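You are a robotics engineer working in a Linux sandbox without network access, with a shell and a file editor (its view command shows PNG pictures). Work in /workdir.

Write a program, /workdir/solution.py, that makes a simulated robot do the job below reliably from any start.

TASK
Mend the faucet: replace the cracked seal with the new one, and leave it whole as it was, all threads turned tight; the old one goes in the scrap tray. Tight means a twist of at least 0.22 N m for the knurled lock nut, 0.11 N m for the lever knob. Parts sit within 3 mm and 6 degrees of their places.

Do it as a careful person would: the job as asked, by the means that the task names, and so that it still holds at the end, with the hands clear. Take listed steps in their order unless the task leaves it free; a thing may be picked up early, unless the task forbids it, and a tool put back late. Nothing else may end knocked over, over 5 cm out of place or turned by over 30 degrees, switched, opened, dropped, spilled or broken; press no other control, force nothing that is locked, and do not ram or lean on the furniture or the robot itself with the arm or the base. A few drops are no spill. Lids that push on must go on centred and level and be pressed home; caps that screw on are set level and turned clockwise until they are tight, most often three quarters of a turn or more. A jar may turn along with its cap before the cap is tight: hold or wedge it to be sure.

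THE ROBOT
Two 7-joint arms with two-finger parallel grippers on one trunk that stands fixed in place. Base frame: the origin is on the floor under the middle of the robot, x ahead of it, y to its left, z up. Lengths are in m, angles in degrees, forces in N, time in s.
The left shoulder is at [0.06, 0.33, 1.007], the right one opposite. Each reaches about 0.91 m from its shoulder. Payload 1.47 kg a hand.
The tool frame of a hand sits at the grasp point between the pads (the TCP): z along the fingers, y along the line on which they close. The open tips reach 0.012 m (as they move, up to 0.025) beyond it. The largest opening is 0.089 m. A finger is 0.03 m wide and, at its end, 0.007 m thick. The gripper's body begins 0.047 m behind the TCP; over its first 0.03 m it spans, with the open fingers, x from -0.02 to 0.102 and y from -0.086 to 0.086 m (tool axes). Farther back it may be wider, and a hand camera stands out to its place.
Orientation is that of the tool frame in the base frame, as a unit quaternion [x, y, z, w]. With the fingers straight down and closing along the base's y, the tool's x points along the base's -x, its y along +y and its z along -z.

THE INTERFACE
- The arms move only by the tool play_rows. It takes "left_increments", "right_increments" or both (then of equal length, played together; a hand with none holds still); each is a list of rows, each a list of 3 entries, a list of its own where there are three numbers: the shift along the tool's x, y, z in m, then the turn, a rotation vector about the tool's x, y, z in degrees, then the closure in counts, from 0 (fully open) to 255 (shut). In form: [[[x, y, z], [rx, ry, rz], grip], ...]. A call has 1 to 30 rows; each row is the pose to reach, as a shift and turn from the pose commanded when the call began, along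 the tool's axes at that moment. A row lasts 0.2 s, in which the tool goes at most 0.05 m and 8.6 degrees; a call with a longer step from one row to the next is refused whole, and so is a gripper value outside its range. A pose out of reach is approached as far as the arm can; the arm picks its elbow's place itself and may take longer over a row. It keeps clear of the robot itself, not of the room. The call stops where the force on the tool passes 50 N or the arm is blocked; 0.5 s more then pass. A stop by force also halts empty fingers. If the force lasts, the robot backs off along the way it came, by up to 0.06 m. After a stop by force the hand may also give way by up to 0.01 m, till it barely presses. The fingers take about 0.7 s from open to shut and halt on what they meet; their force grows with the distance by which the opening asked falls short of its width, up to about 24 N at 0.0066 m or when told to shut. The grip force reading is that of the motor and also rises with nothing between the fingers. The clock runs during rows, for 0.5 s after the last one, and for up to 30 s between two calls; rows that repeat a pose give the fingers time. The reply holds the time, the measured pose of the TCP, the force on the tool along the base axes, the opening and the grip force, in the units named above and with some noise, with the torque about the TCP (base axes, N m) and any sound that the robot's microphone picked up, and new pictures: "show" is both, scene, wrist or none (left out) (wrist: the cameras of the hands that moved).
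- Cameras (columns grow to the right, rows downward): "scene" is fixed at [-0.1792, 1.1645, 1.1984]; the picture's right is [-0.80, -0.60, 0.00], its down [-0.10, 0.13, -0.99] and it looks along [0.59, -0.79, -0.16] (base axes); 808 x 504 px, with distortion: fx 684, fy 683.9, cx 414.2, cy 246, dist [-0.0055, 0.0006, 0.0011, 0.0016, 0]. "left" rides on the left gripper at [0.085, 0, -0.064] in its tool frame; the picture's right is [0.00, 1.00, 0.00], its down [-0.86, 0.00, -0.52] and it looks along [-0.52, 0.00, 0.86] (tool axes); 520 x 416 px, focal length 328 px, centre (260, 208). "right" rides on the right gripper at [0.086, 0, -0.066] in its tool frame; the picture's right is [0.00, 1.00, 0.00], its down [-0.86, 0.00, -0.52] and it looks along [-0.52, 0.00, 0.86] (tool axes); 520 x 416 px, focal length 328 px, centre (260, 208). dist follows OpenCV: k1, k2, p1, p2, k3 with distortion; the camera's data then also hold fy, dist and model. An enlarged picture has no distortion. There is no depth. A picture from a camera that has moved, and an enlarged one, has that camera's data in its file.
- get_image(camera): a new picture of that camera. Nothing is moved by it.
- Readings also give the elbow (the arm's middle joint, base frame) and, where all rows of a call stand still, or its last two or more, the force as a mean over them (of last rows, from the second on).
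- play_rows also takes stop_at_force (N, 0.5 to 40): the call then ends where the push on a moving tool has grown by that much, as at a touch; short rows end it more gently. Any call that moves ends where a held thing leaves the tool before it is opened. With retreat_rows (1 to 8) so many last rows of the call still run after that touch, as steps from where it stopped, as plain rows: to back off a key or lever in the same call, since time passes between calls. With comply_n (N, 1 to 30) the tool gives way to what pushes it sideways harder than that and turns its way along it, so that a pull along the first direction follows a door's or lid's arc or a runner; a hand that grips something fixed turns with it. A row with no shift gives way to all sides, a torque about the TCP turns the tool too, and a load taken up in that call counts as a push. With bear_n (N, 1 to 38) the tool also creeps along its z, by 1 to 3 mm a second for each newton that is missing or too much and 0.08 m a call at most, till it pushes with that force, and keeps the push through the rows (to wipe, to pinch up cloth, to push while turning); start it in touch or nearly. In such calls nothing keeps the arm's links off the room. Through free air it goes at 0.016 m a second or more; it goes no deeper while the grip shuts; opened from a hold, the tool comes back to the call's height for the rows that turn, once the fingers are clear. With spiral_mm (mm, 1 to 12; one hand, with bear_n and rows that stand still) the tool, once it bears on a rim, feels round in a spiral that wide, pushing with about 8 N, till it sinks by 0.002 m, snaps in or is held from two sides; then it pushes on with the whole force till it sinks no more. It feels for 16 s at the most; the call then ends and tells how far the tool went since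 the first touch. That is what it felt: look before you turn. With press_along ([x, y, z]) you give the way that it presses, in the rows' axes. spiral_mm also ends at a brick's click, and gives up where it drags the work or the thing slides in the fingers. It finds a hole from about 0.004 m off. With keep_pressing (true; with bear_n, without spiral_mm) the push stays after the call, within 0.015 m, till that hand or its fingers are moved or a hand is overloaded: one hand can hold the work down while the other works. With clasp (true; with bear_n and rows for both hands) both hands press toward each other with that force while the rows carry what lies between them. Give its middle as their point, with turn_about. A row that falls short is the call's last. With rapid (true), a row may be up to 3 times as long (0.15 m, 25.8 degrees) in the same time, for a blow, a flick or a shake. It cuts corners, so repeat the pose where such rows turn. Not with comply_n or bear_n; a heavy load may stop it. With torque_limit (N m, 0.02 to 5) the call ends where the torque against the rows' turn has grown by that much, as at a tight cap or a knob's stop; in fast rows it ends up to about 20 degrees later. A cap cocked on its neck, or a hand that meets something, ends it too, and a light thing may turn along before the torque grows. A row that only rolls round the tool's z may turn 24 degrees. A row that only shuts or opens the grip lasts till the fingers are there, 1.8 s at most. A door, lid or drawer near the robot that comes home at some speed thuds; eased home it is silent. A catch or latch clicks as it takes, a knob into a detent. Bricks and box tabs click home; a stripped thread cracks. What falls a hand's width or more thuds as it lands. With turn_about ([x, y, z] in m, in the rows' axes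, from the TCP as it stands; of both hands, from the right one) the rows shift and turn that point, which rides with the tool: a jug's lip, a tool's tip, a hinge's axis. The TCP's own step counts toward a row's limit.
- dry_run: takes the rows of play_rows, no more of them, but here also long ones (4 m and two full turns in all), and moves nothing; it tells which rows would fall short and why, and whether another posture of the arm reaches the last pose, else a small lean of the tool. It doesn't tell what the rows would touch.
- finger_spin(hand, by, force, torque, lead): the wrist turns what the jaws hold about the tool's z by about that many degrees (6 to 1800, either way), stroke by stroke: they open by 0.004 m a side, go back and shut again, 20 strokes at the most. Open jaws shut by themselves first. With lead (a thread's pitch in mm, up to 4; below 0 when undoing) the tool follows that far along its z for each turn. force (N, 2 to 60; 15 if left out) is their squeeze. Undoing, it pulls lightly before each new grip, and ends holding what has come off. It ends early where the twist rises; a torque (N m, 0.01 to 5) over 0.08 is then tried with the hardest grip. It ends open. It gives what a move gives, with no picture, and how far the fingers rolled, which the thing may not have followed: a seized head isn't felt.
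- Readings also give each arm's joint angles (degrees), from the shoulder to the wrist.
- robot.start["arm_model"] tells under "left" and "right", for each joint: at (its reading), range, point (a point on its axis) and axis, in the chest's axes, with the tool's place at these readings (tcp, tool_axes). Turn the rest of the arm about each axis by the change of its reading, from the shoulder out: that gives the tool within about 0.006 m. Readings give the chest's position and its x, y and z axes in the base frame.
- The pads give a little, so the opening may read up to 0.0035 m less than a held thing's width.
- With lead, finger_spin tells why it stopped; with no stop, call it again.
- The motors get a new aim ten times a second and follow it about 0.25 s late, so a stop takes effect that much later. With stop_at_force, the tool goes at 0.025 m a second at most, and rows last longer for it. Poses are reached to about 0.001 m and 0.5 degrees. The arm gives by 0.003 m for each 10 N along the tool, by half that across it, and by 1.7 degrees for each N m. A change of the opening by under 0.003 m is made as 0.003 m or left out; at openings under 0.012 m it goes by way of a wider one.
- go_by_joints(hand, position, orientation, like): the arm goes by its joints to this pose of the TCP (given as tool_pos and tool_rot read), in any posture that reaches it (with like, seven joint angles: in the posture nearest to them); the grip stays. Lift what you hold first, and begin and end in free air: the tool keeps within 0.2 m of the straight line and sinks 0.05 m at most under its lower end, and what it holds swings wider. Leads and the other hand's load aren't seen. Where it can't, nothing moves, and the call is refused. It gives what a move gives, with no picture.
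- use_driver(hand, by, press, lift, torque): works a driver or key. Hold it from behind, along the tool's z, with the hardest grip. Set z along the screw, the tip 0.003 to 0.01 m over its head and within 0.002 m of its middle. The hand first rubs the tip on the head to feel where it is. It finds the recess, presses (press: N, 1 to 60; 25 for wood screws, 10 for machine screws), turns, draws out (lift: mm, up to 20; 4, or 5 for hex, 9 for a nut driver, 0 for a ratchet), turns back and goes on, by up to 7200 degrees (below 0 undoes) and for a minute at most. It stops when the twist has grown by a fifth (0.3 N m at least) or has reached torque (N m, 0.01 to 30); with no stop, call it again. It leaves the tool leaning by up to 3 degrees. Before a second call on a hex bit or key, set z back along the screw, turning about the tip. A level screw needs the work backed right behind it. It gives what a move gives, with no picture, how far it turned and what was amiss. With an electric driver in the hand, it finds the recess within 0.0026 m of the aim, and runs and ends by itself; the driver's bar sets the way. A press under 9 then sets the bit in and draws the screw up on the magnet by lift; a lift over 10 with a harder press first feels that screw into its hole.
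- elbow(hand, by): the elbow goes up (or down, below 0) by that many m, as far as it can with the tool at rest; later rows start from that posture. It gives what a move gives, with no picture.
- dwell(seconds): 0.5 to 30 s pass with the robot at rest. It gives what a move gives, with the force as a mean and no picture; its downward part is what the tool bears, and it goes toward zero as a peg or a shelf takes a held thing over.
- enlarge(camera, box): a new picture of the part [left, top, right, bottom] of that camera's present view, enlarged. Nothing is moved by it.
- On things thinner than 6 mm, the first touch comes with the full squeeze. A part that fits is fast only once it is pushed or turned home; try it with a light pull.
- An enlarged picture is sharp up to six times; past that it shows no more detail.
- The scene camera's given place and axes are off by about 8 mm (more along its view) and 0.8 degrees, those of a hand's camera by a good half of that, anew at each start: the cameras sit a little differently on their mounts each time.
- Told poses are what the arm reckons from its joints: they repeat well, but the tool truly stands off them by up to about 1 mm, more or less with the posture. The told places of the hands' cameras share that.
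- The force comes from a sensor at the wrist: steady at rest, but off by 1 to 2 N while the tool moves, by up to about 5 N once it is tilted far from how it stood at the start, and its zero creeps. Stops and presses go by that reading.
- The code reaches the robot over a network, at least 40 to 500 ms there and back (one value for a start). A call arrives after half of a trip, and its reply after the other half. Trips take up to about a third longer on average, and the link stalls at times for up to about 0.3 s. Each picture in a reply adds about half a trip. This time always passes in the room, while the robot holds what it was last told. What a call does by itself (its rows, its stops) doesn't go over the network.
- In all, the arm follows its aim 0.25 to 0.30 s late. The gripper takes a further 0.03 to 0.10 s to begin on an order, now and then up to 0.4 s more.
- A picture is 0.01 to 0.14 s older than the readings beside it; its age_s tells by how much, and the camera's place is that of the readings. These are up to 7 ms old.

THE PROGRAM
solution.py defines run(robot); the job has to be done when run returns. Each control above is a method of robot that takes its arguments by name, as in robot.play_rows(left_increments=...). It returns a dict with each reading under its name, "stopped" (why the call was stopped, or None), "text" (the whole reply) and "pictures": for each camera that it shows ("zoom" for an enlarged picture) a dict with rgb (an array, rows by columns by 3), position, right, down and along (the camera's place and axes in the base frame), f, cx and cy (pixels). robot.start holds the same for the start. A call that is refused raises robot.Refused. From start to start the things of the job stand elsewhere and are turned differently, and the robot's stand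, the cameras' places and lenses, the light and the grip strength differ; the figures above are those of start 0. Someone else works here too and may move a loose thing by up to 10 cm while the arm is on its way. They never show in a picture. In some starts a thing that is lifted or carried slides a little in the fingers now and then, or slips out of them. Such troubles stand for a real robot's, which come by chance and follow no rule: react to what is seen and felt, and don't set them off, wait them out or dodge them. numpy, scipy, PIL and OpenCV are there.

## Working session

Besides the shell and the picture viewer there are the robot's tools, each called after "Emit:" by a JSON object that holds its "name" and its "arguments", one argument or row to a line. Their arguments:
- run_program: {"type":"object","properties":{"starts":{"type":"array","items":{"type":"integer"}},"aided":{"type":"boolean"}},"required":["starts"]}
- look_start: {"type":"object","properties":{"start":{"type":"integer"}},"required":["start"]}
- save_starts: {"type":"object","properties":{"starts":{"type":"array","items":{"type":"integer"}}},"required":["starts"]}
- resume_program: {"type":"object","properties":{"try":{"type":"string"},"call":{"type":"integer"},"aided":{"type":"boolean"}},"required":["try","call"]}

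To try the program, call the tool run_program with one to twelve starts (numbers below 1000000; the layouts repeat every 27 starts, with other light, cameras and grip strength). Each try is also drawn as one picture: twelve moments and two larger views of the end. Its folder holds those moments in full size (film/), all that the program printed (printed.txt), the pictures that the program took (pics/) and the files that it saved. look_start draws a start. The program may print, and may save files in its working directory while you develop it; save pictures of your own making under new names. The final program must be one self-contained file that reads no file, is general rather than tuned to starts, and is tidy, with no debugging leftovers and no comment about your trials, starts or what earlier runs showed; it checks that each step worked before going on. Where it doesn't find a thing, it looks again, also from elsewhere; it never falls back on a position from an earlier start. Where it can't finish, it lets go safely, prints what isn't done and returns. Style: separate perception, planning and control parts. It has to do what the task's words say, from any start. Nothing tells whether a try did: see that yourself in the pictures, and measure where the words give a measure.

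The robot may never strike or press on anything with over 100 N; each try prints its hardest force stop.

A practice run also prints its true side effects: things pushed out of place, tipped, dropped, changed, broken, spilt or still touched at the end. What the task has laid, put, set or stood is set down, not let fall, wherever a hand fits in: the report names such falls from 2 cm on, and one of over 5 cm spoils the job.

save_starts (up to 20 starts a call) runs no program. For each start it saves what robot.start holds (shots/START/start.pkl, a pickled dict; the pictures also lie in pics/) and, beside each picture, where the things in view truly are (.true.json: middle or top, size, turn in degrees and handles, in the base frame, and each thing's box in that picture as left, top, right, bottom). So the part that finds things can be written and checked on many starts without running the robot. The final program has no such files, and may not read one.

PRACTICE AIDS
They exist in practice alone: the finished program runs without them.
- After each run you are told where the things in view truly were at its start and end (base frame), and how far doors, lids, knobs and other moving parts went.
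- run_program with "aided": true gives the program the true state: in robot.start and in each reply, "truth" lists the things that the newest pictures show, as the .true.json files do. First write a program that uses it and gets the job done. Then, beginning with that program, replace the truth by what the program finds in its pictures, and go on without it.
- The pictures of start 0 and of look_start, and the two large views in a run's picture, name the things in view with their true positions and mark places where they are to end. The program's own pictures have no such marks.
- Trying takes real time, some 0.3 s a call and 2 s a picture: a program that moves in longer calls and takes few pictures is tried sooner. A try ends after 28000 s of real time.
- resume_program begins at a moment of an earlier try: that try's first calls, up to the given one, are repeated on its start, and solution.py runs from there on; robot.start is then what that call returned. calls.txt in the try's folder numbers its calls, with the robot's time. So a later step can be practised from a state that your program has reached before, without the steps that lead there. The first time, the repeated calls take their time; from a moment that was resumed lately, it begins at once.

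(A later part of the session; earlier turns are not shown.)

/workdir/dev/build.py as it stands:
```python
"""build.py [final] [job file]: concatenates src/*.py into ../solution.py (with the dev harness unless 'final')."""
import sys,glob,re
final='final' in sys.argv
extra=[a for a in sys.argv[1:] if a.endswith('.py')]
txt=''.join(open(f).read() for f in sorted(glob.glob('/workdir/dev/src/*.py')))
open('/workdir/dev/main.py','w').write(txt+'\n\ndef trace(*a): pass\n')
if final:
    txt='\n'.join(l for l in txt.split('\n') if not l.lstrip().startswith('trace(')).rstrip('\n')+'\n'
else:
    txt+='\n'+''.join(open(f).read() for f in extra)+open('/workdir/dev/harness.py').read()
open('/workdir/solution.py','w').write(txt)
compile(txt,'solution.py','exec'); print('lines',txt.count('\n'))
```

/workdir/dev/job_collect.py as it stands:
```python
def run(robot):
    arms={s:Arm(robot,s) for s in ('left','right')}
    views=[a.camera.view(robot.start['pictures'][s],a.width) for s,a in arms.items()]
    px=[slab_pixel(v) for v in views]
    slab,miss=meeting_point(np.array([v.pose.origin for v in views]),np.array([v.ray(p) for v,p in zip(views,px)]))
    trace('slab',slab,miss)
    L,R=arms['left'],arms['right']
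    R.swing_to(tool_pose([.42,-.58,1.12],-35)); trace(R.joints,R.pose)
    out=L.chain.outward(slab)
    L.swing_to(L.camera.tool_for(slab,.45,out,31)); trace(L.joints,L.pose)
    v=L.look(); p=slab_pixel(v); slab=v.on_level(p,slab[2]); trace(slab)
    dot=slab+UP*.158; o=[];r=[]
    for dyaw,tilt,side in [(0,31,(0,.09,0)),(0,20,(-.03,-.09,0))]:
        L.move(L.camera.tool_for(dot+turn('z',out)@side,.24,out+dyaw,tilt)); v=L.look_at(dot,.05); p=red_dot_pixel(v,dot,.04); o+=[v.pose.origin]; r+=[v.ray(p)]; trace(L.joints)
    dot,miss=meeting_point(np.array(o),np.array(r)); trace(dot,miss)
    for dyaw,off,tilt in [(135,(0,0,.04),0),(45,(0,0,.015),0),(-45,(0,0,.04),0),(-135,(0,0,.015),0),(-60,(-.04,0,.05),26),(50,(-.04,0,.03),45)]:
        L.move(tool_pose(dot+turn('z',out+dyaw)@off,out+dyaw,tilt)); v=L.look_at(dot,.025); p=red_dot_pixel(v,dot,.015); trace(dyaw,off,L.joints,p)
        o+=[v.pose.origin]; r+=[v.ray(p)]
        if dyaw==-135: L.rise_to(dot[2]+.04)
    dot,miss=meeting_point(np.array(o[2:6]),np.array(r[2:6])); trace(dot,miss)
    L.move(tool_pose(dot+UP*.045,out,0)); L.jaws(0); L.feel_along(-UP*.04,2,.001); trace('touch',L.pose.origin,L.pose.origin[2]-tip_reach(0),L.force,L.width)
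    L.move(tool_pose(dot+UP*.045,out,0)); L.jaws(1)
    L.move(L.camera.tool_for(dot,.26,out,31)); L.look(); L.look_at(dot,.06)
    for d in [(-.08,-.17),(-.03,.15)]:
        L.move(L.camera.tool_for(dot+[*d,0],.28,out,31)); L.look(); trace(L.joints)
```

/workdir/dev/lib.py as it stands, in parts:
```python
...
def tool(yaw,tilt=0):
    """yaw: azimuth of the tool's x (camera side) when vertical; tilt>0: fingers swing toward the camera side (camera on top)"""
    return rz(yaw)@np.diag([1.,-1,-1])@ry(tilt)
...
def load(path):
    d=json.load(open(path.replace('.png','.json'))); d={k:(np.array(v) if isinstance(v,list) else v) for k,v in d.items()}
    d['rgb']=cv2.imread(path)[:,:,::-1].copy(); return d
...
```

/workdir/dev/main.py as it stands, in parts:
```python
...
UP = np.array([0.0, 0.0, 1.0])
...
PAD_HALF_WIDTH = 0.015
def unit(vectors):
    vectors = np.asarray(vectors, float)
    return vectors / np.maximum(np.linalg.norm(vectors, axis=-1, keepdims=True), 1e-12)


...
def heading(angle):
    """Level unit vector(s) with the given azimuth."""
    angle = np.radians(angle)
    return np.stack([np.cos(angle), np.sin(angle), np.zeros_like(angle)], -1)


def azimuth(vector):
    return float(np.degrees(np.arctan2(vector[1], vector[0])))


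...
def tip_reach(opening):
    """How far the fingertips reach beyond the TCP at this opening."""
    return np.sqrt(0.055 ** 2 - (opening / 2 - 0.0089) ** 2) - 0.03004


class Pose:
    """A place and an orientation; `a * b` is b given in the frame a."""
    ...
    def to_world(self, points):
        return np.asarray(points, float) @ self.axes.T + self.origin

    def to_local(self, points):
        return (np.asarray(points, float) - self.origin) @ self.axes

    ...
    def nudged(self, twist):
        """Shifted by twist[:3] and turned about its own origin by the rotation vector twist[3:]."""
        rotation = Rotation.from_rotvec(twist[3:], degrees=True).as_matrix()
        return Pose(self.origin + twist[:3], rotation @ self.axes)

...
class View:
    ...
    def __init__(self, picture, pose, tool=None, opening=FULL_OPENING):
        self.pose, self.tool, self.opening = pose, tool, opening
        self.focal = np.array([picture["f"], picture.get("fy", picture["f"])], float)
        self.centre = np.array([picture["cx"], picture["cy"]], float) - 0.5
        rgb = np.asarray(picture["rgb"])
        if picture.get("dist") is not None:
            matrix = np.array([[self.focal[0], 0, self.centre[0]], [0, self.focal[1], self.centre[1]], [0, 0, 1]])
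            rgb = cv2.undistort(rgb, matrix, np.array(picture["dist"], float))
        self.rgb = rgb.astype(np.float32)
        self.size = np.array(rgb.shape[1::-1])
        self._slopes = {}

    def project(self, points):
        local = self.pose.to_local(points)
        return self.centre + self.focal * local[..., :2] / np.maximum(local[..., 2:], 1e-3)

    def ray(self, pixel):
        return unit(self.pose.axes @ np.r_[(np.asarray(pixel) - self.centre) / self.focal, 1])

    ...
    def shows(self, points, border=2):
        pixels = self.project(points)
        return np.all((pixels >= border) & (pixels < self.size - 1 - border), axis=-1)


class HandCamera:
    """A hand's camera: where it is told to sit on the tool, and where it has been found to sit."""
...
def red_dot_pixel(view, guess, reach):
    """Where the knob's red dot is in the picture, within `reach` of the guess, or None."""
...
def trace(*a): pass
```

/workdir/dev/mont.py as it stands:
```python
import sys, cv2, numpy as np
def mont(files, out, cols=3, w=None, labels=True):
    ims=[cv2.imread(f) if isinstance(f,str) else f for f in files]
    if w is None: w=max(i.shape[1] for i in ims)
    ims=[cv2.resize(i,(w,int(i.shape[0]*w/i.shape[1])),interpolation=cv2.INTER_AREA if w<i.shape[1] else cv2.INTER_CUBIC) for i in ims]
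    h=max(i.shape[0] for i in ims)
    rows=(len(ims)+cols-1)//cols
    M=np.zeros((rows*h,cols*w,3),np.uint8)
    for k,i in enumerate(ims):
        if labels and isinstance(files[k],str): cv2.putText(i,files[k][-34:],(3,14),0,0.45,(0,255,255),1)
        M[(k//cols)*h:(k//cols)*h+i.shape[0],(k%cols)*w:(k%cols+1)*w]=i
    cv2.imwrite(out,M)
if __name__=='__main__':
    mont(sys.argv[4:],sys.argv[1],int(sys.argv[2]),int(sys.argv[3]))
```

Emit:
{"name": "run_program", "arguments": {
  "starts": [6,3,7],
  "aided": true
}}

```text
start 6: the program ran to its end; ended at 91 s after 44 calls; force stops 0; side effects: none; picture: runs/037_start6/film.png
truly, at the start (base frame, m): new seal middle [0.603, 0.048, 0.744], turned -57.0 degrees; swivel spout middle [0.641, 0.238, 0.868], turned -70.0 degrees; blue top seal middle [0.67, 0.16, 0.871], turned -90.0 degrees; glide ring middle [0.67, 0.16, 0.88], turned -90.0 degrees; dome cover middle [0.67, 0.16, 0.905], turned -90.0 degrees; faucet lever middle [0.67, 0.129, 0.923], turned -90.0 degrees; knurled lock nut middle [0.67, 0.16, 0.891], turned -90.0 degrees; lever knob middle [0.67, 0.16, 0.943], turned -90.0 degrees; cracked seal middle [0.67, 0.16, 0.812], turned -90.0 degrees; scrap tray top [0.612, -0.07, 0.743], turned -13.0 degrees
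truly, at the end (base frame, m): new seal middle [0.603, 0.048, 0.744], turned -57.0 degrees; swivel spout middle [0.641, 0.238, 0.868], turned -70.0 degrees; blue top seal middle [0.67, 0.16, 0.871], turned -90.0 degrees; glide ring middle [0.67, 0.16, 0.88], turned -90.0 degrees; dome cover middle [0.67, 0.16, 0.905], turned -90.0 degrees; faucet lever middle [0.67, 0.129, 0.923], turned -90.0 degrees; knurled lock nut middle [0.67, 0.16, 0.891], turned -90.0 degrees; lever knob middle [0.67, 0.16, 0.943], turned -90.0 degrees; cracked seal middle [0.67, 0.16, 0.812], turned -90.0 degrees; scrap tray top [0.612, -0.07, 0.743], turned -13.0 degrees; cabinet floor panel middle [0.605, -0.572, 0.749], turned -90.0 degrees; leg socket middle [0.51, -0.347, 0.762], turned 0.0 degrees
calls 44 pics 14 sim 89.8 real 78 cpu 1

start 3: the program ran to its end; ended at 73 s after 42 calls; force stops 0; side effects: none; picture: runs/037_start3/film.png
truly, at the start (base frame, m): new seal middle [0.676, -0.149, 0.744], turned 161.0 degrees; swivel spout middle [0.568, 0.127, 0.868], turned -25.0 degrees; blue top seal middle [0.643, 0.092, 0.871], turned -45.0 degrees; glide ring middle [0.643, 0.092, 0.88], turned -45.0 degrees; dome cover middle [0.643, 0.092, 0.905], turned -45.0 degrees; faucet lever middle [0.666, 0.07, 0.923], turned -45.0 degrees; knurled lock nut middle [0.643, 0.092, 0.891], turned -45.0 degrees; lever knob middle [0.643, 0.092, 0.943], turned -45.0 degrees; cracked seal middle [0.643, 0.092, 0.812], turned -45.0 degrees; scrap tray top [0.766, -0.036, 0.743], turned 162.0 degrees
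truly, at the end (base frame, m): new seal middle [0.676, -0.149, 0.744], turned 161.0 degrees; swivel spout middle [0.568, 0.127, 0.868], turned -25.0 degrees; blue top seal middle [0.643, 0.092, 0.871], turned -45.0 degrees; glide ring middle [0.643, 0.092, 0.88], turned -45.0 degrees; dome cover middle [0.643, 0.092, 0.905], turned -45.0 degrees; faucet lever middle [0.666, 0.07, 0.923], turned -45.0 degrees; knurled lock nut middle [0.643, 0.092, 0.891], turned -45.0 degrees; lever knob middle [0.643, 0.092, 0.943], turned -45.0 degrees; cracked seal middle [0.643, 0.092, 0.812], turned -45.0 degrees; scrap tray top [0.766, -0.036, 0.743], turned 162.0 degrees
calls 42 pics 14 sim 72.4 real 65 cpu 1

start 7: the program ran to its end; ended at 76 s after 44 calls; force stops 0; side effects: none; picture: runs/037_start7/film.png
truly, at the start (base frame, m): new seal middle [0.607, 0.193, 0.744], turned -171.0 degrees; swivel spout middle [0.641, 0.138, 0.868], turned -70.0 degrees; blue top seal middle [0.67, 0.06, 0.871], turned -90.0 degrees; glide ring middle [0.67, 0.06, 0.88], turned -90.0 degrees; dome cover middle [0.67, 0.06, 0.905], turned -90.0 degrees; faucet lever middle [0.67, 0.029, 0.923], turned -90.0 degrees; knurled lock nut middle [0.67, 0.06, 0.891], turned -90.0 degrees; lever knob middle [0.67, 0.06, 0.943], turned -90.0 degrees; cracked seal middle [0.67, 0.06, 0.812], turned -90.0 degrees; scrap tray top [0.645, -0.225, 0.743], turned -90.0 degrees
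truly, at the end (base frame, m): new seal middle [0.607, 0.193, 0.744], turned -171.0 degrees; swivel spout middle [0.641, 0.138, 0.868], turned -70.0 degrees; blue top seal middle [0.67, 0.06, 0.871], turned -90.0 degrees; glide ring middle [0.67, 0.06, 0.88], turned -90.0 degrees; dome cover middle [0.67, 0.06, 0.905], turned -90.0 degrees; faucet lever middle [0.67, 0.029, 0.923], turned -90.0 degrees; knurled lock nut middle [0.67, 0.06, 0.891], turned -90.0 degrees; lever knob middle [0.67, 0.06, 0.943], turned -90.0 degrees; cracked seal middle [0.67, 0.06, 0.812], turned -90.0 degrees; scrap tray top [0.645, -0.225, 0.743], turned -90.0 degrees; leg socket middle [0.51, -0.447, 0.762], turned 0.0 degrees; cabinet floor panel middle [0.605, -0.672, 0.749], turned -90.0 degrees; leg socket middle [0.51, -0.365, 0.762], turned 0.0 degrees; leg socket middle [0.612, -0.447, 0.762], turned 0.0 degrees
calls 44 pics 14 sim 75.6 real 70 cpu 1
```

```bash
cd /workdir; grep -v TRUE runs/037_start6/trace.txt; grep -h -E "touch|0\.95" runs/037_start[37]/trace.txt; ls runs/037_start6/pics/*.png | wc -l; python3 dev/mont.py dev/m.png 4 440 $(ls runs/037_start6/pics/*.png | sed -n '1,14p' | tail -12) $(ls runs/037_start3/pics/*.png | sed -n '4p;5p;9p;11p')
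```

```text
[0 0s] slab [0.654  0.1581 0.7807] 0.003735
[1 4s] [-27.8  -7.   -6.6  99.5  -0.6  87.5   1.1] <[ 0.4193 -0.5806  1.1193] yaw -35.4 lean 179.8>
[2 8s] [ 18.7  -3.3  -2.6 106.2   0.   46.2  -0.1] <[0.6164 0.1698 1.1288] yaw -16.1 lean 149.1>
[3 8s] [0.6636 0.1495 0.7807]
[7 13s] dot score 0.3565
[7 13s] [ 14.2   1.   -7.5 109.6   8.   39.  -14.3]
[10 18s] dot score 0.3295
[10 18s] [24.5  7.3  2.1 95.8 -4.2 57.2 12.1]
[10 18s] [0.6712 0.1574 0.9533] 0.0002752
[15 28s] dot score 0.3594
[15 28s] 135 (0, 0, 0.04) [ 24.8  35.2 -14.6  64.6   8.7  81.3 130.2] [291.8509 181.6897]
[17 34s] dot score 0.2986
[17 34s] 45 (0, 0, 0.015) [15.9 34.3 -0.2 69.1  0.  76.6 44.7] [260.5084 202.5065]
[19 39s] dot score 0.149
[19 39s] -45 (0, 0, 0.04) [  6.9  35.   14.3  64.8  -8.2  81.  -41.1] [274.4799 223.7144]
[21 44s] dot score 0.2417
[21 44s] -135 (0, 0, 0.015) [  -4.    37.6   31.1   68.8  -18.8   78.5 -125.4] [316.7748 209.643 ]
[24 50s] dot score 0.3617
[24 50s] -60 (-0.04, 0, 0.05) [-17.8  22.8  27.4  89.3  15.6  61.6 -75.6] [286.7041 235.2645]
[26 56s] dot score 0.358
[26 56s] 50 (-0.04, 0, 0.03) [ 25.2  14.6   4.9 106.8 -56.2  51.2  97.7] [260.7161 200.7649]
[26 56s] [0.6705 0.1611 0.953 ] 0.003881
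      STOP[29] stopped in row 25 (left hand): the force on the tool changed by as much as was asked; the commanded pose now lies on the row's line, as far along as t
[29 68s] touch [0.6703 0.1611 0.9775] 0.9533 [ 0.  -0.1  0.4] 0
[40 83s] [  8.6   0.4  28.5 100.9 -14.4  50.3  27.2]
[44 90s] [ -2.8  -9.4   0.4 111.8  12.9  48.5 -24.5]
      TRUE faucet leaflet [0.952 0.139 0.873] yaw -45.0 tilt 0
[10 14s] [0.6426 0.096  0.9544] 0.0005652
[25 45s] [0.6438 0.0934 0.9576] 0.00185
[28 56s] touch [0.644  0.0941 0.9775] 0.9533 [-0.2  0.1  0.4] 0
      TRUE faucet leaflet [ 0.951 -0.165  0.873] yaw -88.0 tilt 0
[26 47s] [0.6705 0.0597 0.9584] 0.005051
[29 58s] touch [0.6702 0.0597 0.9779] 0.9537 [ 0.1 -0.2  0.7] 0
16
```

View /workdir/dev/m.png

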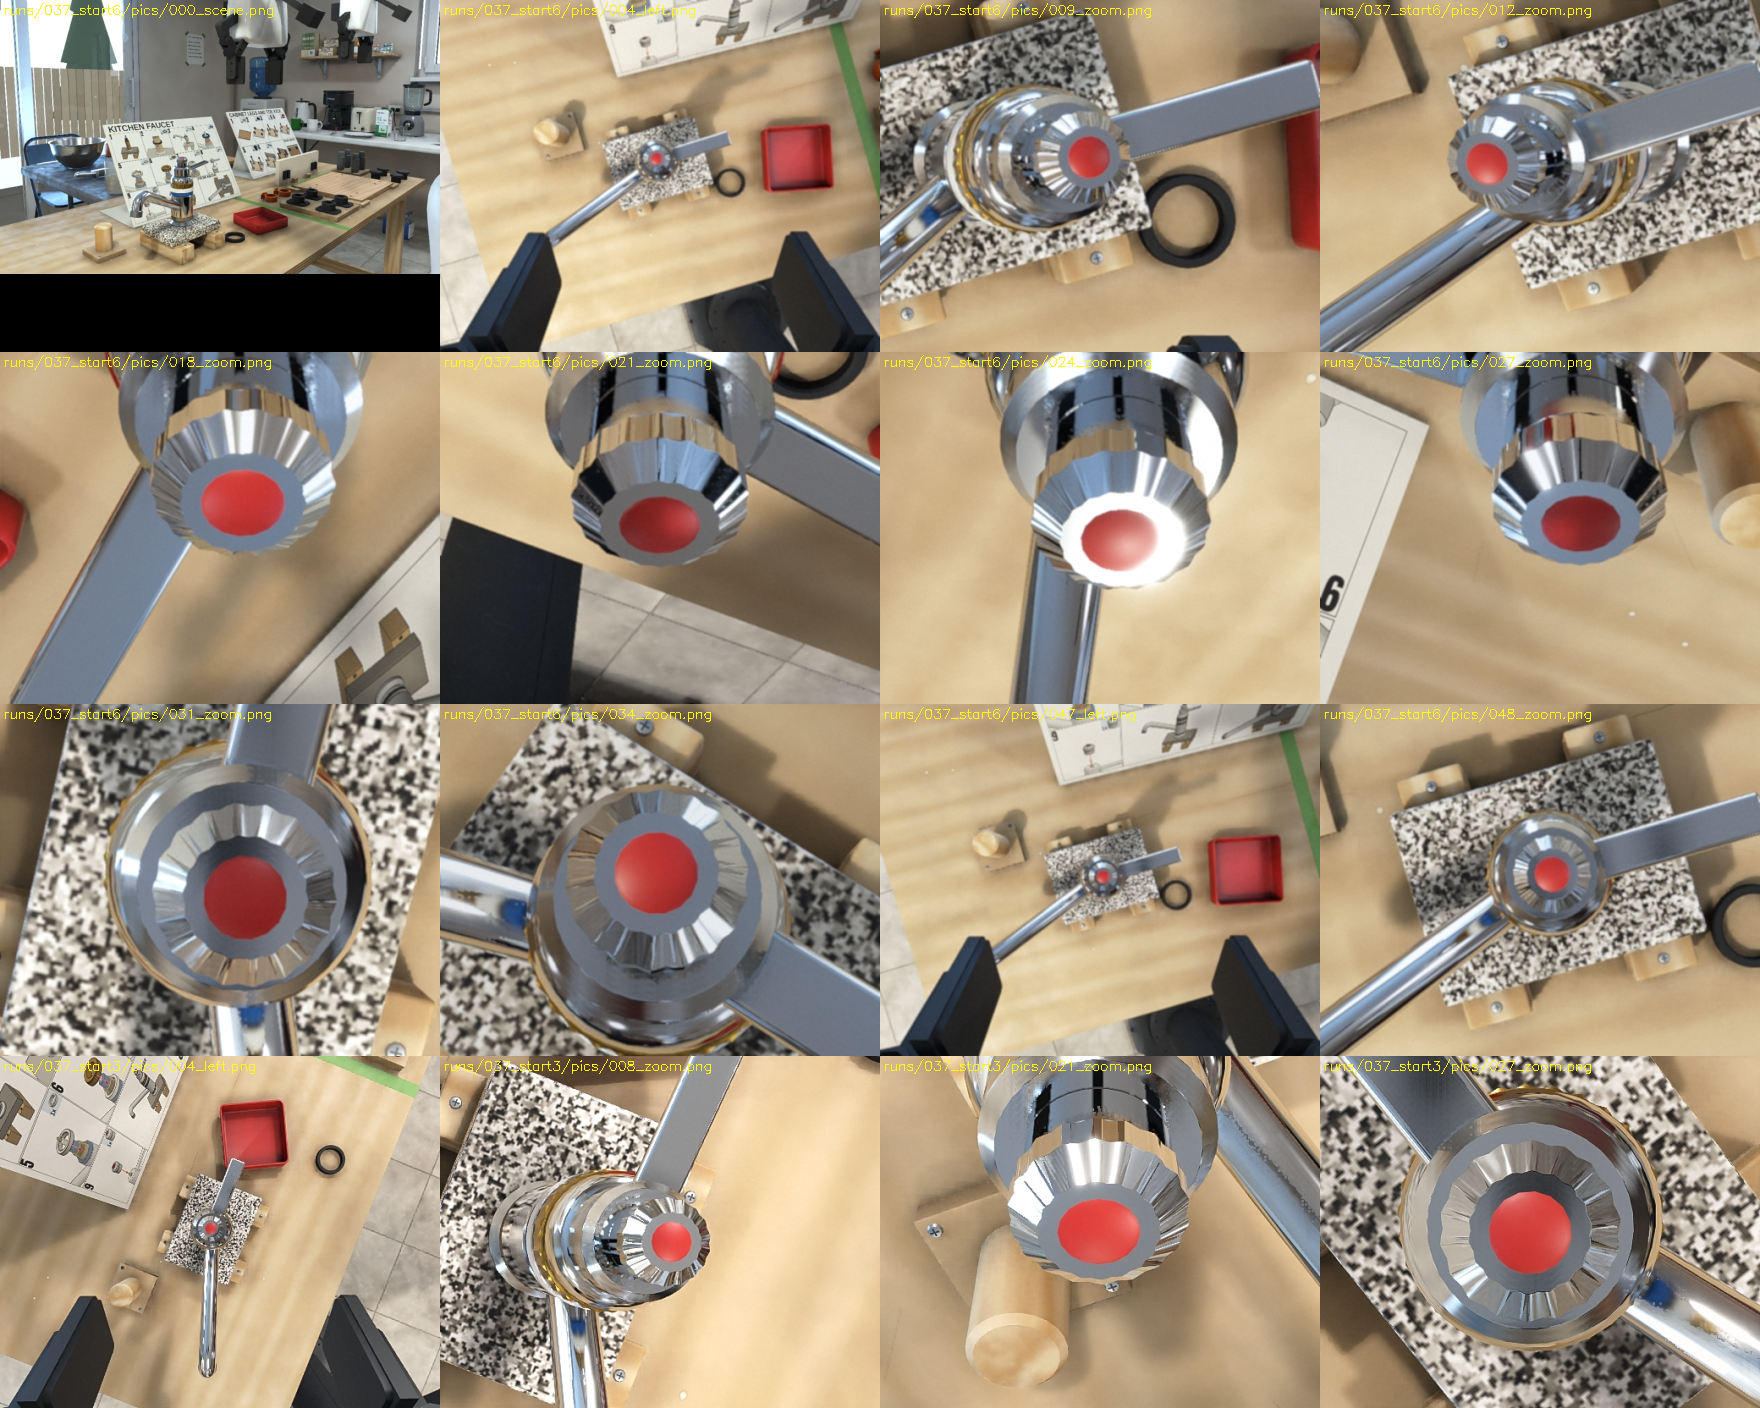

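```bash
cd /workdir/dev; cat > src/b_shapes.py <<'E'
# =============================================================================
# Shapes of the things
# =============================================================================

class Shape:
    """A body of revolution about z, given in mm by its section, with the edges that a picture shows of it.

    `section` runs anticlockwise in (radius, height); `rims` are circles and `lines` straight edges;
    `tube` is (one end, other end, radius) of a round rod that is fixed to it.
    """

    CELL = 0.0002

    def __init__(self, section=(), rims=(), lines=(), tube=None):
        self.section = np.array(section, float).reshape(-1, 2) / 1000
        self.rims = np.array(rims, float).reshape(-1, 2) / 1000
        self.lines = np.array(lines, float).reshape(-1, 2, 3) / 1000
        self.tube = tube and [np.array(value, float) / 1000 for value in tube]
        self.radius, self.height = np.vstack([self.section, self.rims, [[0, 0]]]).max(0)
        self.solid = np.zeros((int(self.height / self.CELL) + 3, int(self.radius / self.CELL) + 3), np.uint8)
        if len(self.section):
            cv2.fillPoly(self.solid, [np.round(self.section / self.CELL).astype(np.int32)], 1)
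            self.solid = cv2.erode(self.solid, np.ones((3, 3), np.uint8))
            self.solid[0] = 0

    def contains(self, points):
        rows = np.clip(points[..., 2] / self.CELL + 0.5, 0, self.solid.shape[0] - 1).astype(int)
        columns = np.clip(np.hypot(points[..., 0], points[..., 1]) / self.CELL + 0.5, 0, self.solid.shape[1] - 1)
        return self.solid[rows, columns.astype(int)] > 0

    def edges(self, eye, spacing=0.002):
        """Points on the rims, lines and silhouette as seen from `eye`, and the edge's direction at each."""
        points, directions, lines = [], [], list(self.lines)
        for radius, height in self.rims:
            angles = np.linspace(0, 360, max(24, int(2 * np.pi * radius / spacing)), endpoint=False)
            points.append(radius * heading(angles) + UP * height)
            directions.append(heading(angles + 90))
        for low, high in zip(self.section, self.section[1:]):
            if high[1] - low[1] > 0.001:
                slope = (high[0] - low[0]) / (high[1] - low[1])
                cosine = (low[0] + slope * (eye[2] - low[1])) / max(np.hypot(eye[0], eye[1]), 1e-6)
                if abs(cosine) < 0.95:
                    for side in (-1, 1):
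                        outward = heading(azimuth(eye) + side * np.degrees(np.arccos(cosine)))
                        lines.append([low[0] * outward + UP * low[1], high[0] * outward + UP * high[1]])
        if self.tube:
            begin, end, radius = self.tube
            along = unit(end - begin)
            to_eye = (eye - begin) - along * ((eye - begin) @ along)
            cosine = radius / np.linalg.norm(to_eye)
            for side in (-1, 1):
                offset = radius * (cosine * unit(to_eye) + side * np.sqrt(1 - cosine ** 2) * np.cross(along, unit(to_eye)))
                lines.append([begin + offset, end + offset])
        for begin, end in lines:
            count = max(1, int(np.linalg.norm(end - begin) / spacing))
            points.append(begin + (end - begin) * (np.arange(count)[:, None] + 0.5) / count)
            directions.append(np.tile(unit(end - begin), (count, 1)))
        return np.vstack(points), np.vstack(directions)


def ring_section(inner, outer, height):
    return [(inner, 0), (outer, 0), (outer, height), (inner, height)]


def square_lines(half_x, half_y, height):
    corners = [(half_x, half_y), (-half_x, half_y), (-half_x, -half_y), (half_x, -half_y)]
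    return [((*corners[i - 1], height), (*corners[i], height)) for i in range(4)]


DOT = Shape(rims=[(5.0, 0)])


E
cat >> src/c_perception.py <<'E'
def edge_tensor(view, blur):
    """Products of the colour picture's slopes, scaled so that an edge gives about its relative contrast."""
    blur = round(2 ** (round(2 * np.log2(blur)) / 2), 2)
    if blur not in view.tensors:
        smooth = cv2.GaussianBlur(view.rgb, (0, 0), blur)
        level = cv2.GaussianBlur(view.rgb.mean(2), (0, 0), 3 + 2 * blur) + 30
        gain = (2.5 * (blur + 0.7) / 8 / level)[..., None]
        dx, dy = cv2.Sobel(smooth, -1, 1, 0) * gain, cv2.Sobel(smooth, -1, 0, 1) * gain
        view.tensors[blur] = np.dstack([(dx * dx).mean(2), (dx * dy).mean(2), (dy * dy).mean(2)])
    return view.tensors[blur]


def sample(image, pixels):
    flat = pixels.reshape(-1, 2).astype(np.float32)
    padded = np.vstack([flat, np.zeros((-len(flat) % 1024, 2), np.float32)]).reshape(-1, 1024, 2)
    values = cv2.remap(image, padded, None, cv2.INTER_LINEAR)
    return values.reshape(-1, *image.shape[2:])[:len(flat)].reshape(*pixels.shape[:-1], *image.shape[2:])


def inside_fingers(points, opening):
    """Whether points of the tool frame lie in a finger."""
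    outward, back = np.abs(points[..., 1]) - opening / 2, tip_reach(opening) - points[..., 2]
    return (np.abs(points[..., 0]) < PAD_HALF_WIDTH + 0.001) & (back > -0.001) & (outward > -0.0005) \
        & (outward < 0.01 + 0.5 * back)


def hidden(view, points, bodies=()):
    """Whether the fingers or the bodies, given as (shape, pose), hide each point from the camera."""
    steps = np.r_[np.arange(0.0005, 0.01, 0.0005), np.arange(0.01, 0.16, 0.0015)]
    rays = points[:, None] + unit(view.pose.origin - points)[:, None] * steps[:, None]
    blocked = np.zeros(rays.shape[:2], bool)
    for shape, pose in bodies:
        blocked |= shape.contains(pose.to_local(rays))
    covered = blocked.any(1)
    if view.tool is not None:
        depths = np.arange(0.03, 0.125, 0.002)
        near = view.pose.origin + unit(points - view.pose.origin)[:, None] * depths[:, None]
        ahead = depths < np.linalg.norm(points - view.pose.origin, axis=1)[:, None]
        covered |= (inside_fingers(view.tool.to_local(near), view.opening) & ahead).any(1)
    return covered | ~view.shows(points, 3)


def edge_support(view, points, directions, pose, twists, blur, contrast):
    """For each twist of the pose, how well the picture's edges lie on the given ones (0 to 1)."""
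    tensor, scores = edge_tensor(view, blur), []
    for chunk in np.array_split(twists, 1 + len(twists) * len(points) // 400000):
        axes = Rotation.from_rotvec(chunk[:, 3:], degrees=True).as_matrix() @ pose.axes
        world = points @ axes.transpose(0, 2, 1) + (pose.origin + chunk[:, :3])[:, None]
        pixels = view.project(world)
        u, v = np.moveaxis(unit(view.project(world + 1e-4 * directions @ axes.transpose(0, 2, 1)) - pixels), -1, 0)
        xx, xy, yy = np.moveaxis(sample(tensor, pixels), -1, 0)
        along = np.maximum(xx * u * u + 2 * xy * u * v + yy * v * v, 0)
        across = np.maximum(xx + yy - along, 0)
        scores.append(((np.sqrt(across) - np.sqrt(along)) / (np.sqrt(xx + yy) + contrast)).mean(1))
    return np.concatenate(scores)


@dataclass
class Fit:
    pose: Pose
    score: float


def slide(vector):
    return np.r_[vector, 0, 0, 0]


def swivel(vector, about=(0, 0, 0)):
    """A turn by the rotation vector about a point that is given relative to the pose's origin."""
    return np.r_[np.cross(about, np.radians(vector)), vector]


def level_slides(reach):
    return [slide([reach, 0, 0]), slide([0, reach, 0])]


def fit_shape(view, shape, guess, freedoms, bodies=(), contrast=0.12, budget=6000, trials=4):
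    """Moves the shape from the guess, by up to each of the twists `freedoms`, until its edges lie on the picture's."""
    def visible(pose):
        points, directions = shape.edges(pose.to_local(view.pose.origin))
        seen = ~hidden(view, pose.to_world(points), [(shape, pose), *bodies])
        return points[seen], directions[seen]

    points, directions = visible(guess)
    if len(points) < 10:
        return Fit(guess, 0.0)
    freedoms, home = np.array(freedoms, float), view.project(guess.to_world(points))
    travel = np.array([np.percentile(np.linalg.norm(view.project(guess.nudged(twist / 50).to_world(points)) - home, axis=1), 90)
                       for twist in freedoms]) * 50 + 1e-6
    pitch = 1.5
    while np.prod(2 * np.ceil(travel / pitch) + 1) > budget:
        pitch *= 1.15
    counts = np.ceil(travel / pitch).astype(int)
    grid = np.stack(np.meshgrid(*[np.arange(-n, n + 1) / n for n in counts], indexing="ij"), -1)
    shares = grid.reshape(-1, len(counts))
    scores = edge_support(view, points, directions, guess, shares @ freedoms, max(1, 0.55 * pitch), contrast)
    peaks = np.flatnonzero(ndimage.maximum_filter(scores.reshape(grid.shape[:-1]), 3).ravel() == scores)
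    around = np.stack(np.meshgrid(*[[0, -1, 1]] * len(counts)), -1).reshape(-1, len(counts))
    best = Fit(guess, -1.0)
    for peak in peaks[np.argsort(-scores[peaks])][:trials]:
        share, step = shares[peak], pitch * 0.7
        points, directions = visible(guess.nudged(share @ freedoms))
        if len(points) < 10:
            continue
        while step > 0.06:
            for _ in range(6):
                tried = np.clip(share + around * step / travel, -1.15, 1.15)
                support = edge_support(view, points, directions, guess, tried @ freedoms, max(1, 0.8 * step), contrast)
                share = tried[support.argmax()]
                if support.argmax() == 0:
                    break
            step /= 2
        if support.max() > best.score:
            best = Fit(guess.nudged(share @ freedoms), float(support.max()))
    return best


def sight_dot(view, guess, reach):
    """The exact pixel of the middle of the knob's red dot, or None."""
    pixel = red_dot_pixel(view, guess, reach)
    if pixel is None:
        return None
    rough = view.pose.origin + view.ray(pixel) * np.linalg.norm(guess - view.pose.origin)
    freedoms = [slide(0.003 * view.pose.axes[:, 0]), slide(0.003 * view.pose.axes[:, 1]),
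                slide(0.1 * (rough - view.pose.origin))]
    fit = fit_shape(view, DOT, Pose(rough), freedoms)
    trace('dot fit', fit.score, np.linalg.norm(fit.pose.origin - view.pose.origin) / np.linalg.norm(guess - view.pose.origin))
    return view.project(fit.pose.origin) if fit.score > 0.3 else None


def calibrate(camera, sightings, dot, height=None):
    """Finds the camera's true mount and the dot's place from (view, pixel) pairs. Returns the dot and the misfit."""
    def misses(values):
        mount, point = camera.told_mount.nudged(values[:6]), values[6:]
        errors = []
        for view, pixel in sightings:
            local = (view.tool * mount).to_local(point)
            errors.append((local[:2] - local[2] * (pixel - view.centre) / view.focal) / (0.003 * local[2]))
        errors += [values[:3] / 0.005, values[3:6] / 0.5, [0.0 if height is None else (point[2] - height) / 0.0001]]
        return np.concatenate(errors)

    result = least_squares(misses, np.r_[np.zeros(6), dot], x_scale=[1e-3] * 3 + [1] * 3 + [1e-3] * 3, loss="soft_l1")
    camera.mount = camera.told_mount.nudged(result.x[:6])
    trace('mount', result.x[:3] * 1000, result.x[3:6], 'dot', result.x[6:], 'res', result.fun[:-7].round(1))
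    return result.x[6:], float(np.median(np.abs(result.fun[:-7])))


E
sed -i 's/self._slopes = {}/self.tensors = {}/' src/c_perception.py
cat > off.py <<'E'
"""offline helpers"""
import main,pickle,glob,json,re
from main import *
from mont import mont
np.set_printoptions(precision=4,suppress=True,linewidth=200,legacy='1.25')
def verbose(on=True): main.trace=(lambda *a: print('   ',*[f'{x:.4g}' if isinstance(x,float) else x for x in a])) if on else (lambda *a:None)
def pic(path):
    d=json.load(open(path.replace('.png','.json'))); d['rgb']=cv2.imread(path)[:,:,::-1].copy(); return d
def camera_of(start):
    d=pickle.load(open(f'/workdir/shots/{start}/start.pkl','rb'))
    return HandCamera(d['pictures']['left'],Pose(d['left_tool_pos'],Rotation.from_quat(d['left_tool_rot']).as_matrix()))
def draw(view,items,bodies=(),zoom=1):
    im=np.ascontiguousarray(cv2.resize(view.rgb[:,:,::-1].astype(np.uint8),None,fx=zoom,fy=zoom,interpolation=cv2.INTER_CUBIC))
    for shape,pose,*col in items:
        P,D=shape.edges(pose.to_local(view.pose.origin)); W=pose.to_world(P); ok=~hidden(view,W,[(shape,pose),*bodies])
        for u in (view.project(W[ok])+.5)*zoom-.5: cv2.circle(im,(int(u[0]*16),int(u[1]*16)),16,col[0] if col else (0,255,0),-1,cv2.LINE_AA,4)
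    return im
E
python3 build.py job_collect.py; cat > t_cal.py <<'E'
from off import *
verbose()
for s,c in [(6,(.67,.16)),(3,(.6435,.0925)),(7,(.67,.06))]:
    cam=camera_of(s); dot=np.array([*c,.953]); S=[]
    verbose(s==6)
    for f in sorted(glob.glob(f'/workdir/runs/037_start{s}/pics/*zoom.png')):
        v=cam.view(pic(f),.0888); S.append((v,sight_dot(v,dot,.015)))
    verbose()
    calibrate(cam,S[:6],dot,.9533); calibrate(cam,S[:6],dot); calibrate(cam,S,dot); calibrate(cam,S,dot,.9533)
    pickle.dump(cam.mount,open(f'mount{s}.pkl','wb'))
E
time python3 t_cal.py
```

```text
lines 710
    dot score 0.35261637
    dot fit 0.6783 0.8851
    dot score 0.32125363
    dot fit 0.6804 0.8845
    dot score 0.3605293
    dot fit 0.6465 0.8853
    dot score 0.2989531
    dot fit 0.6159 0.8857
    dot score 0.15476477
    dot fit 0.6583 0.8852
    dot score 0.2452806
    dot fit 0.7497 0.8832
    dot score 0.36244547
    dot fit 0.5761 0.8851
    dot score 0.35827821
    dot fit 0.5824 0.885
    dot score 0.3469252
    dot fit 0.7063 0.885
    mount [-0.6461 -2.6791  0.5873] [-0.0798 -0.1995  0.2832] dot [0.67   0.1604 0.9533] res [ 0.   0.4 -0.1 -0.1 -0.1  0.2 -0.2 -0.6  0.6 -0.2 -0.1  0.4]
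    mount [-0.8373 -2.7364 -0.6831] [-0.0798 -0.0476  0.2467] dot [0.6699 0.1604 0.9543] res [-0.   0.2 -0.1 -0.2 -0.2  0.3 -0.3 -0.6  0.7 -0.1 -0.   0.3]
    mount [-0.533  -2.7415 -0.1532] [-0.1042 -0.1922  0.2531] dot [0.6699 0.1604 0.9539] res [-0.2  0.1 -0.2 -0.2 -0.3  0.2 -0.4 -0.5  0.7 -0.1 -0.   0.3 -0.1  0.1  0.4 -0.1  0.3  0.3]
    mount [-0.7706 -2.6626  0.7201] [-0.09   -0.228   0.2875] dot [0.67   0.1605 0.9533] res [-0.   0.2 -0.4 -0.3 -0.2 -0.  -0.4 -0.7  0.6 -0.4 -0.   0.3 -0.3  0.3  0.5  0.5  0.3  0.3]
    mount [ 2.6874 -0.1828  1.1666] [-0.5246 -0.0505  0.0323] dot [0.6441 0.0932 0.9533] res [ 0.3  0.2  0.1 -0.1  0.  -0.   0.1  0.1 -0.5  0.1  0.1 -0.2]
    mount [ 2.5654 -0.2128  0.3322] [-0.5188  0.046   0.007 ] dot [0.6441 0.0932 0.954 ] res [ 0.3  0.1  0.1 -0.2  0.   0.   0.   0.1 -0.5  0.2  0.1 -0.3]
    mount [ 2.5322 -0.2301  0.7269] [-0.541   0.0014  0.0098] dot [0.6441 0.0932 0.9537] res [ 0.3  0.1  0.  -0.2 -0.2 -0.1  0.   0.2 -0.4  0.1  0.1 -0.4 -0.1  0.4  0.3 -0.2  0.1  0. ]
    mount [ 2.3423 -0.1887  1.3678] [-0.5312 -0.026   0.0283] dot [0.6441 0.0932 0.9533] res [ 0.5  0.1 -0.1 -0.2 -0.1 -0.2  0.   0.1 -0.5 -0.1  0.1 -0.4 -0.2  0.5  0.3  0.2  0.1  0.1]
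    mount [-2.0878 -3.3049 10.4868] [-0.0153 -0.5636  0.4385] dot [0.6701 0.0598 0.9533] res [-0.2  0.9  0.   0.1  0.  -1.   0.4 -0.1  0.1  0.1 -0.5  0.3]
    mount [-3.0142 -3.5323  4.9585] [-0.0142  0.1434  0.2888] dot [0.67   0.0598 0.9576] res [-0.3 -0.   0.2 -0.3 -0.2 -0.5  0.3 -0.1  0.2  0.8 -0.3  0.2]
    mount [-2.1976 -3.2136  9.3418] [-0.0391 -0.4212  0.4545] dot [0.6701 0.0598 0.9542] res [-0.4  0.6 -0.1  0.2 -0.3 -0.8  0.1 -0.1 -0.2  0.3 -0.8  0.4  1.3  0.   0.8 -0.5  0.1  0. ]
    mount [-2.2958 -3.09   10.5419] [-0.0234 -0.5398  0.5171] dot [0.6701 0.0598 0.9533] res [-0.3  0.5 -0.3  0.1 -0.1 -1.2  0.1 -0.5 -0.4 -0.1 -0.8  0.3  1.2  0.4  0.8  0.4  0.1 -0. ]
real	0m2.186s
user	0m2.071s
sys	0m0.218s
```

```bash
cd /workdir/dev; sed -i 's/DOT = Shape(rims=\[(5.0, 0)\])/DOT = Shape(rims=[(5.65, 0)])/' src/b_shapes.py; python3 build.py job_collect.py; cat > t_cal.py <<'E'
from off import *
for s,c in [(6,(.67,.16)),(3,(.6435,.0925)),(7,(.67,.06))]:
    cam=camera_of(s); dot=np.array([*c,.953]); S=[]; verbose(False)
    print(cam.told_mount.origin,cam.lens.focal)
    for f in sorted(glob.glob(f'/workdir/runs/037_start{s}/pics/*zoom.png')):
        v=cam.view(pic(f),.0888); px=sight_dot(v,dot,.015); rough=v.pose.origin+v.ray(px)*np.linalg.norm(dot-v.pose.origin)
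        ft=fit_shape(v,DOT,Pose(rough),[slide(0.001*v.pose.axes[:,0]),slide(0.001*v.pose.axes[:,1]),slide(0.1*(rough-v.pose.origin))])
        S.append((v,v.pose.to_local(ft.pose.origin)))
    for usef in (0,1):
        def res(x):
            m=cam.told_mount.nudged(x[:6]); e=[]
            for v,l in S:
                L=(v.tool*m).to_local(x[6:9]); l=l*(1+x[9])*[1,1,1+x[10]*usef]; r=unit(l)
                d=L-l; e.append(np.r_[(d-r*(d@r))[:2]/(.003*L[2]),d@r/(.004*L[2])])
            return np.concatenate(e+[x[:3]/.005,x[3:6]/.5,x[9:]/.02])
        r=least_squares(res,np.r_[np.zeros(6),dot,0,0],x_scale=[1e-3]*3+[1]*3+[1e-3]*5)
        print(s,r.x[:3]*1000,r.x[3:6],r.x[6:],'\n',r.fun[:-8].reshape(-1,3).T.round(1))
E
time python3 t_cal.py
```

```text
lines 710
[ 0.0864  0.0001 -0.0667] [327.5 327.5]
6 [ 3.3652 -2.8166 -3.6065] [-0.0239 -0.7655  0.1936] [0.6697 0.1609 0.9553 0.0601 0.    ] 
 [[-2.   1.8 -0.1 -1.1  0.6  0.9  0.2 -0.3 -0.1]
 [-0.3  0.1  0.3 -0.8  1.2  0.3  1.6 -1.3 -0.6]
 [ 1.5  0.4  0.8  2.5 -8.9 -0.8  1.2  1.8  2.5]]
6 [ 3.6465 -2.7124 -5.4459] [-0.0009 -0.5006  0.2145] [0.6698 0.1609 0.9549 0.0465 0.0267] 
 [[-0.1 -0.2 -0.  -1.2  0.6  0.9  0.2 -0.3  0.1]
 [-0.  -0.2  0.  -1.   1.1  0.2  1.3 -1.1 -0.1]
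 [ 0.9  0.3  1.   3.1 -8.8 -0.2  1.4  2.1  1.1]]
[ 0.0862  0.0001 -0.0669] [327.5 327.5]
3 [ 4.1224  0.1193 -0.723 ] [-0.4309 -0.1588  0.067 ] [0.6442 0.0931 0.9541 0.0573 0.    ] 
 [[-0.2  1.1  0.  -0.1 -0.7 -0.2 -0.5  0.5  0.4]
 [-0.2 -0.1  0.3 -0.1  0.4 -0.2  0.7 -0.5 -0.4]
 [ 0.9 -1.2 -1.2  0.4  0.7 -1.7  0.3  0.2  2.2]]
3 [ 4.285   0.1031 -1.7637] [-0.4312 -0.0284  0.0712] [0.6442 0.0932 0.9538 0.0478 0.0171] 
 [[ 1.  -0.2  0.1 -0.1 -0.8 -0.2 -0.5  0.5  0.3]
 [ 0.1 -0.3  0.2 -0.2  0.3 -0.2  0.5 -0.3 -0. ]
 [ 0.6 -1.4 -1.2  0.7  0.9 -1.2  0.4  0.3  1.4]]
[ 0.0859 -0.0004 -0.0671] [327.5 327.5]
7 [-1.498  -3.7216  7.1728] [-0.159  -0.3134  0.3088] [0.6702 0.0594 0.9547 0.0583 0.    ] 
 [[-1.3  0.8  0.4 -0.1 -0.4 -0.1  0.3  0.3 -0. ]
 [ 0.2 -0.   0.5 -0.2  0.4 -0.   0.3 -0.5 -0.3]
 [-0.7 -0.  -0.2  0.8 -0.5 -1.7  0.1 -0.1  3. ]]
7 [-1.1823 -3.6423  5.599 ] [-0.1418 -0.1242  0.3204] [0.6703 0.0594 0.9545 0.0474 0.0216] 
 [[ 0.2 -0.8  0.5 -0.1 -0.5 -0.1  0.3  0.3  0.1]
 [ 0.4 -0.3  0.3 -0.4  0.3 -0.1  0.  -0.3  0.1]
 [-1.2 -0.1 -0.   1.5 -0.4 -1.1  0.1 -0.   1.9]]
real	0m1.959s
user	0m2.022s
sys	0m0.134s
```

```bash
cd /workdir/dev; sed -i 's/DOT = Shape(rims=\[(5.65, 0)\])/DOT = Shape(rims=[(6, 0)])/' src/b_shapes.py; python3 build.py job_collect.py; python3 t_cal.py; cat > t_cal2.py <<'E'
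from off import *
ims=[]
for s,c in [(6,(.67,.16)),(3,(.6435,.0925)),(7,(.67,.06))]:
    cam=camera_of(s); dot=np.array([*c,.953]); S=[]; verbose(False)
    for f in sorted(glob.glob(f'/workdir/runs/037_start{s}/pics/*zoom.png')):
        v=cam.view(pic(f),.0888); S.append((v,sight_dot(v,dot,.015)))
    verbose()
    calibrate(cam,S[:6],dot,.9533); calibrate(cam,S[:6],dot); calibrate(cam,S,dot)
    verbose(False);calibrate(cam,S[:6],dot,.9533)
    pickle.dump(cam.mount,open(f'mount{s}.pkl','wb'))
E
python3 t_cal2.py
```

```text
lines 710
[ 0.0864  0.0001 -0.0667] [327.5 327.5]
6 [ 3.662  -2.9071 -4.0183] [-0.0429 -0.77    0.1597] [0.6697 0.1608 0.9553 0.0027 0.    ] 
 [[-2.2  2.  -0.2 -1.1  0.7  0.9  0.2 -0.2 -0.1]
 [-0.2  0.2  0.4 -0.9  1.2  0.1  1.6 -1.3 -0.6]
 [ 1.1  0.5  0.7  2.5 -8.7 -0.4  0.9  1.5  2.2]]
6 [ 3.904  -2.82   -5.6026] [-0.0237 -0.5421  0.1774] [ 0.6698  0.1608  0.955  -0.0084  0.0229] 
 [[-0.6  0.3 -0.1 -1.1  0.6  0.8  0.2 -0.2 -0. ]
 [ 0.  -0.1  0.2 -1.   1.1  0.   1.3 -1.1 -0.1]
 [ 0.6  0.4  0.9  3.  -8.6  0.1  1.1  1.7  1. ]]
[ 0.0862  0.0001 -0.0669] [327.5 327.5]
3 [ 4.2327  0.1443 -0.9757] [-0.4343 -0.1365  0.0804] [ 0.6442  0.0931  0.9542 -0.0033  0.    ] 
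 [[-0.3  1.2 -0.  -0.1 -0.7 -0.3 -0.5  0.5  0.4]
 [-0.1  0.1  0.3 -0.2  0.4 -0.4  0.7 -0.4 -0.3]
 [ 0.9 -1.5 -1.4  0.5  0.8 -1.1  0.2 -0.1  1.8]]
3 [ 4.3427  0.1335 -1.6893] [-0.4344 -0.0469  0.0833] [ 0.6442  0.0931  0.954  -0.0095  0.0117] 
 [[ 0.6  0.3  0.  -0.  -0.7 -0.3 -0.5  0.5  0.4]
 [ 0.1 -0.1  0.3 -0.3  0.3 -0.4  0.6 -0.3 -0.1]
 [ 0.7 -1.6 -1.4  0.7  0.9 -0.8  0.2 -0.   1.2]]
[ 0.0859 -0.0004 -0.0671] [327.5 327.5]
7 [-1.6662 -3.7091  7.3398] [-0.1489 -0.2795  0.3083] [ 0.6703  0.0595  0.9545 -0.0039  0.    ] 
 [[-1.3  0.8  0.6 -0.1 -0.5 -0.1  0.3  0.3 -0.1]
 [ 0.3 -0.   0.4 -0.4  0.4 -0.   0.3 -0.5 -0.2]
 [-1.4 -0.3  0.3  1.5 -0.5 -1.9 -0.1 -0.3  3. ]]
7 [-1.4499 -3.655   6.251 ] [-0.1373 -0.1478  0.3161] [ 0.6703  0.0595  0.9544 -0.0111  0.015 ] 
 [[-0.2 -0.4  0.7 -0.1 -0.5 -0.1  0.2  0.3  0. ]
 [ 0.4 -0.2  0.3 -0.5  0.3 -0.   0.2 -0.4  0.1]
 [-1.8 -0.3  0.5  2.  -0.5 -1.5 -0.1 -0.3  2.2]]
    mount [-0.6856 -2.6698  0.6341] [-0.059  -0.2031  0.2542] dot [0.67   0.1604 0.9533] res [-0.   0.4 -0.1 -0.  -0.2  0.1 -0.1 -0.6  0.6 -0.2 -0.1  0.5]
    mount [-0.8923 -2.7305 -0.7195] [-0.0594 -0.0406  0.2158] dot [0.6699 0.1604 0.9544] res [-0.   0.1 -0.  -0.1 -0.3  0.2 -0.2 -0.6  0.7 -0.1 -0.   0.4]
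    mount [-0.539  -2.7071 -0.0199] [-0.0759 -0.2134  0.2361] dot [0.6699 0.1604 0.9539] res [-0.1  0.1 -0.1 -0.2 -0.4  0.1 -0.3 -0.5  0.7 -0.1 -0.   0.4 -0.1  0.1  0.3 -0.2  0.2  0.3]
    mount [ 2.7017 -0.1557  1.1433] [-0.527  -0.0518  0.036 ] dot [0.6441 0.0932 0.9533] res [ 0.3  0.2  0.1 -0.1  0.  -0.1  0.1  0.1 -0.5  0.1  0.1 -0.2]
    mount [ 2.5758 -0.1866  0.2808] [-0.521   0.0479  0.0099] dot [0.6441 0.0932 0.954 ] res [ 0.3  0.1  0.2 -0.2  0.  -0.   0.1  0.1 -0.5  0.2  0.1 -0.3]
    mount [ 2.5853 -0.2009  0.7119] [-0.5387 -0.007   0.0119] dot [0.644  0.0932 0.9537] res [ 0.3  0.2  0.1 -0.1 -0.2 -0.1  0.   0.2 -0.4  0.1  0.1 -0.4 -0.2  0.3  0.4 -0.2  0.1  0. ]
    mount [-2.9759 -3.4838 10.0573] [-0.1222 -0.2979  0.3989] dot [0.6701 0.0593 0.9533] res [-0.1  0.6  0.1 -0.   0.3 -0.  -0.   0.1 -0.1 -0.2 -0.1 -0.1]
    mount [-3.547  -3.6276  6.5892] [-0.1174  0.1337  0.2983] dot [0.6701 0.0594 0.956 ] res [-0.2 -0.   0.2 -0.4  0.1  0.2 -0.1  0.1 -0.   0.3  0.  -0.3]
    mount [-3.0367 -3.5125  8.6486] [-0.1388 -0.149   0.3735] dot [0.6701 0.0594 0.9543] res [-0.4  0.3  0.  -0.1  0.2  0.1 -0.2  0.  -0.3  0.1 -0.1 -0.1  0.4 -0.2  0.2 -0.1  0.2  0. ]
```

```bash
cd /workdir/dev; cat > t_side.py <<'E'
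from off import *
fs=sorted(glob.glob('/workdir/runs/*_start6/pics/*zoom.png'))
fs=[f for f in fs if abs(json.load(open(f[:-3]+'json'))['position'][0]-.0359)<.001]
print([(f[14:17],f[-12:-9],round(json.load(open(f[:-3]+'json'))['f'])) for f in fs])
mont(fs[:16],'m.png',4,400)
E
python3 t_side.py
```

```text
[('004', '005', 1904), ('004', '007', 1904), ('004', '010', 1904), ('004', '012', 1904), ('004', '015', 1904), ('004', '020', 1517), ('004', '021', 745), ('005', '011', 4274), ('005', '015', 4274), ('005', '019', 4274), ('006', '032', 4277), ('007', '048', 5329), ('007', '057', 5329), ('007', '078', 5329), ('008', '140', 5410), ('008', '163', 5410), ('009', '184', 2692), ('009', '189', 2692), ('009', '208', 2155), ('009', '214', 2718), ('010', '298', 1933), ('011', '276', 6198), ('011', '280', 6129), ('011', '283', 6071), ('011', '286', 6063), ('012', '301', 1933), ('012', '306', 4163), ('012', '316', 2409), ('013', '323', 5358), ('013', '326', 5358), ('013', '329', 5358), ('013', '333', 5358), ('014', '328', 5307), ('014', '343', 5307), ('016', '322', 5497), ('016', '325', 5358), ('017', '324', 5410), ('017', '326', 5410), ('017', '328', 5410), ('017', '330', 5410), ('017', '335', 5362), ('018', '325', 5410), ('018', '329', 5410), ('018', '333', 5323), ('018', '354', 5410), ('018', '357', 5410), ('018', '359', 5410), ('019', '361', 5410), ('019', '385', 3582), ('019', '387', 3606), ('022', '387', 3582), ('022', '389', 3606), ('022', '419', 5410), ('023', '420', 5410), ('023', '423', 5410), ('026', '424', 5410), ('026', '430', 5410), ('031', '510', 2771), ('033', '418', 5410), ('033', '437', 5410)]
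```

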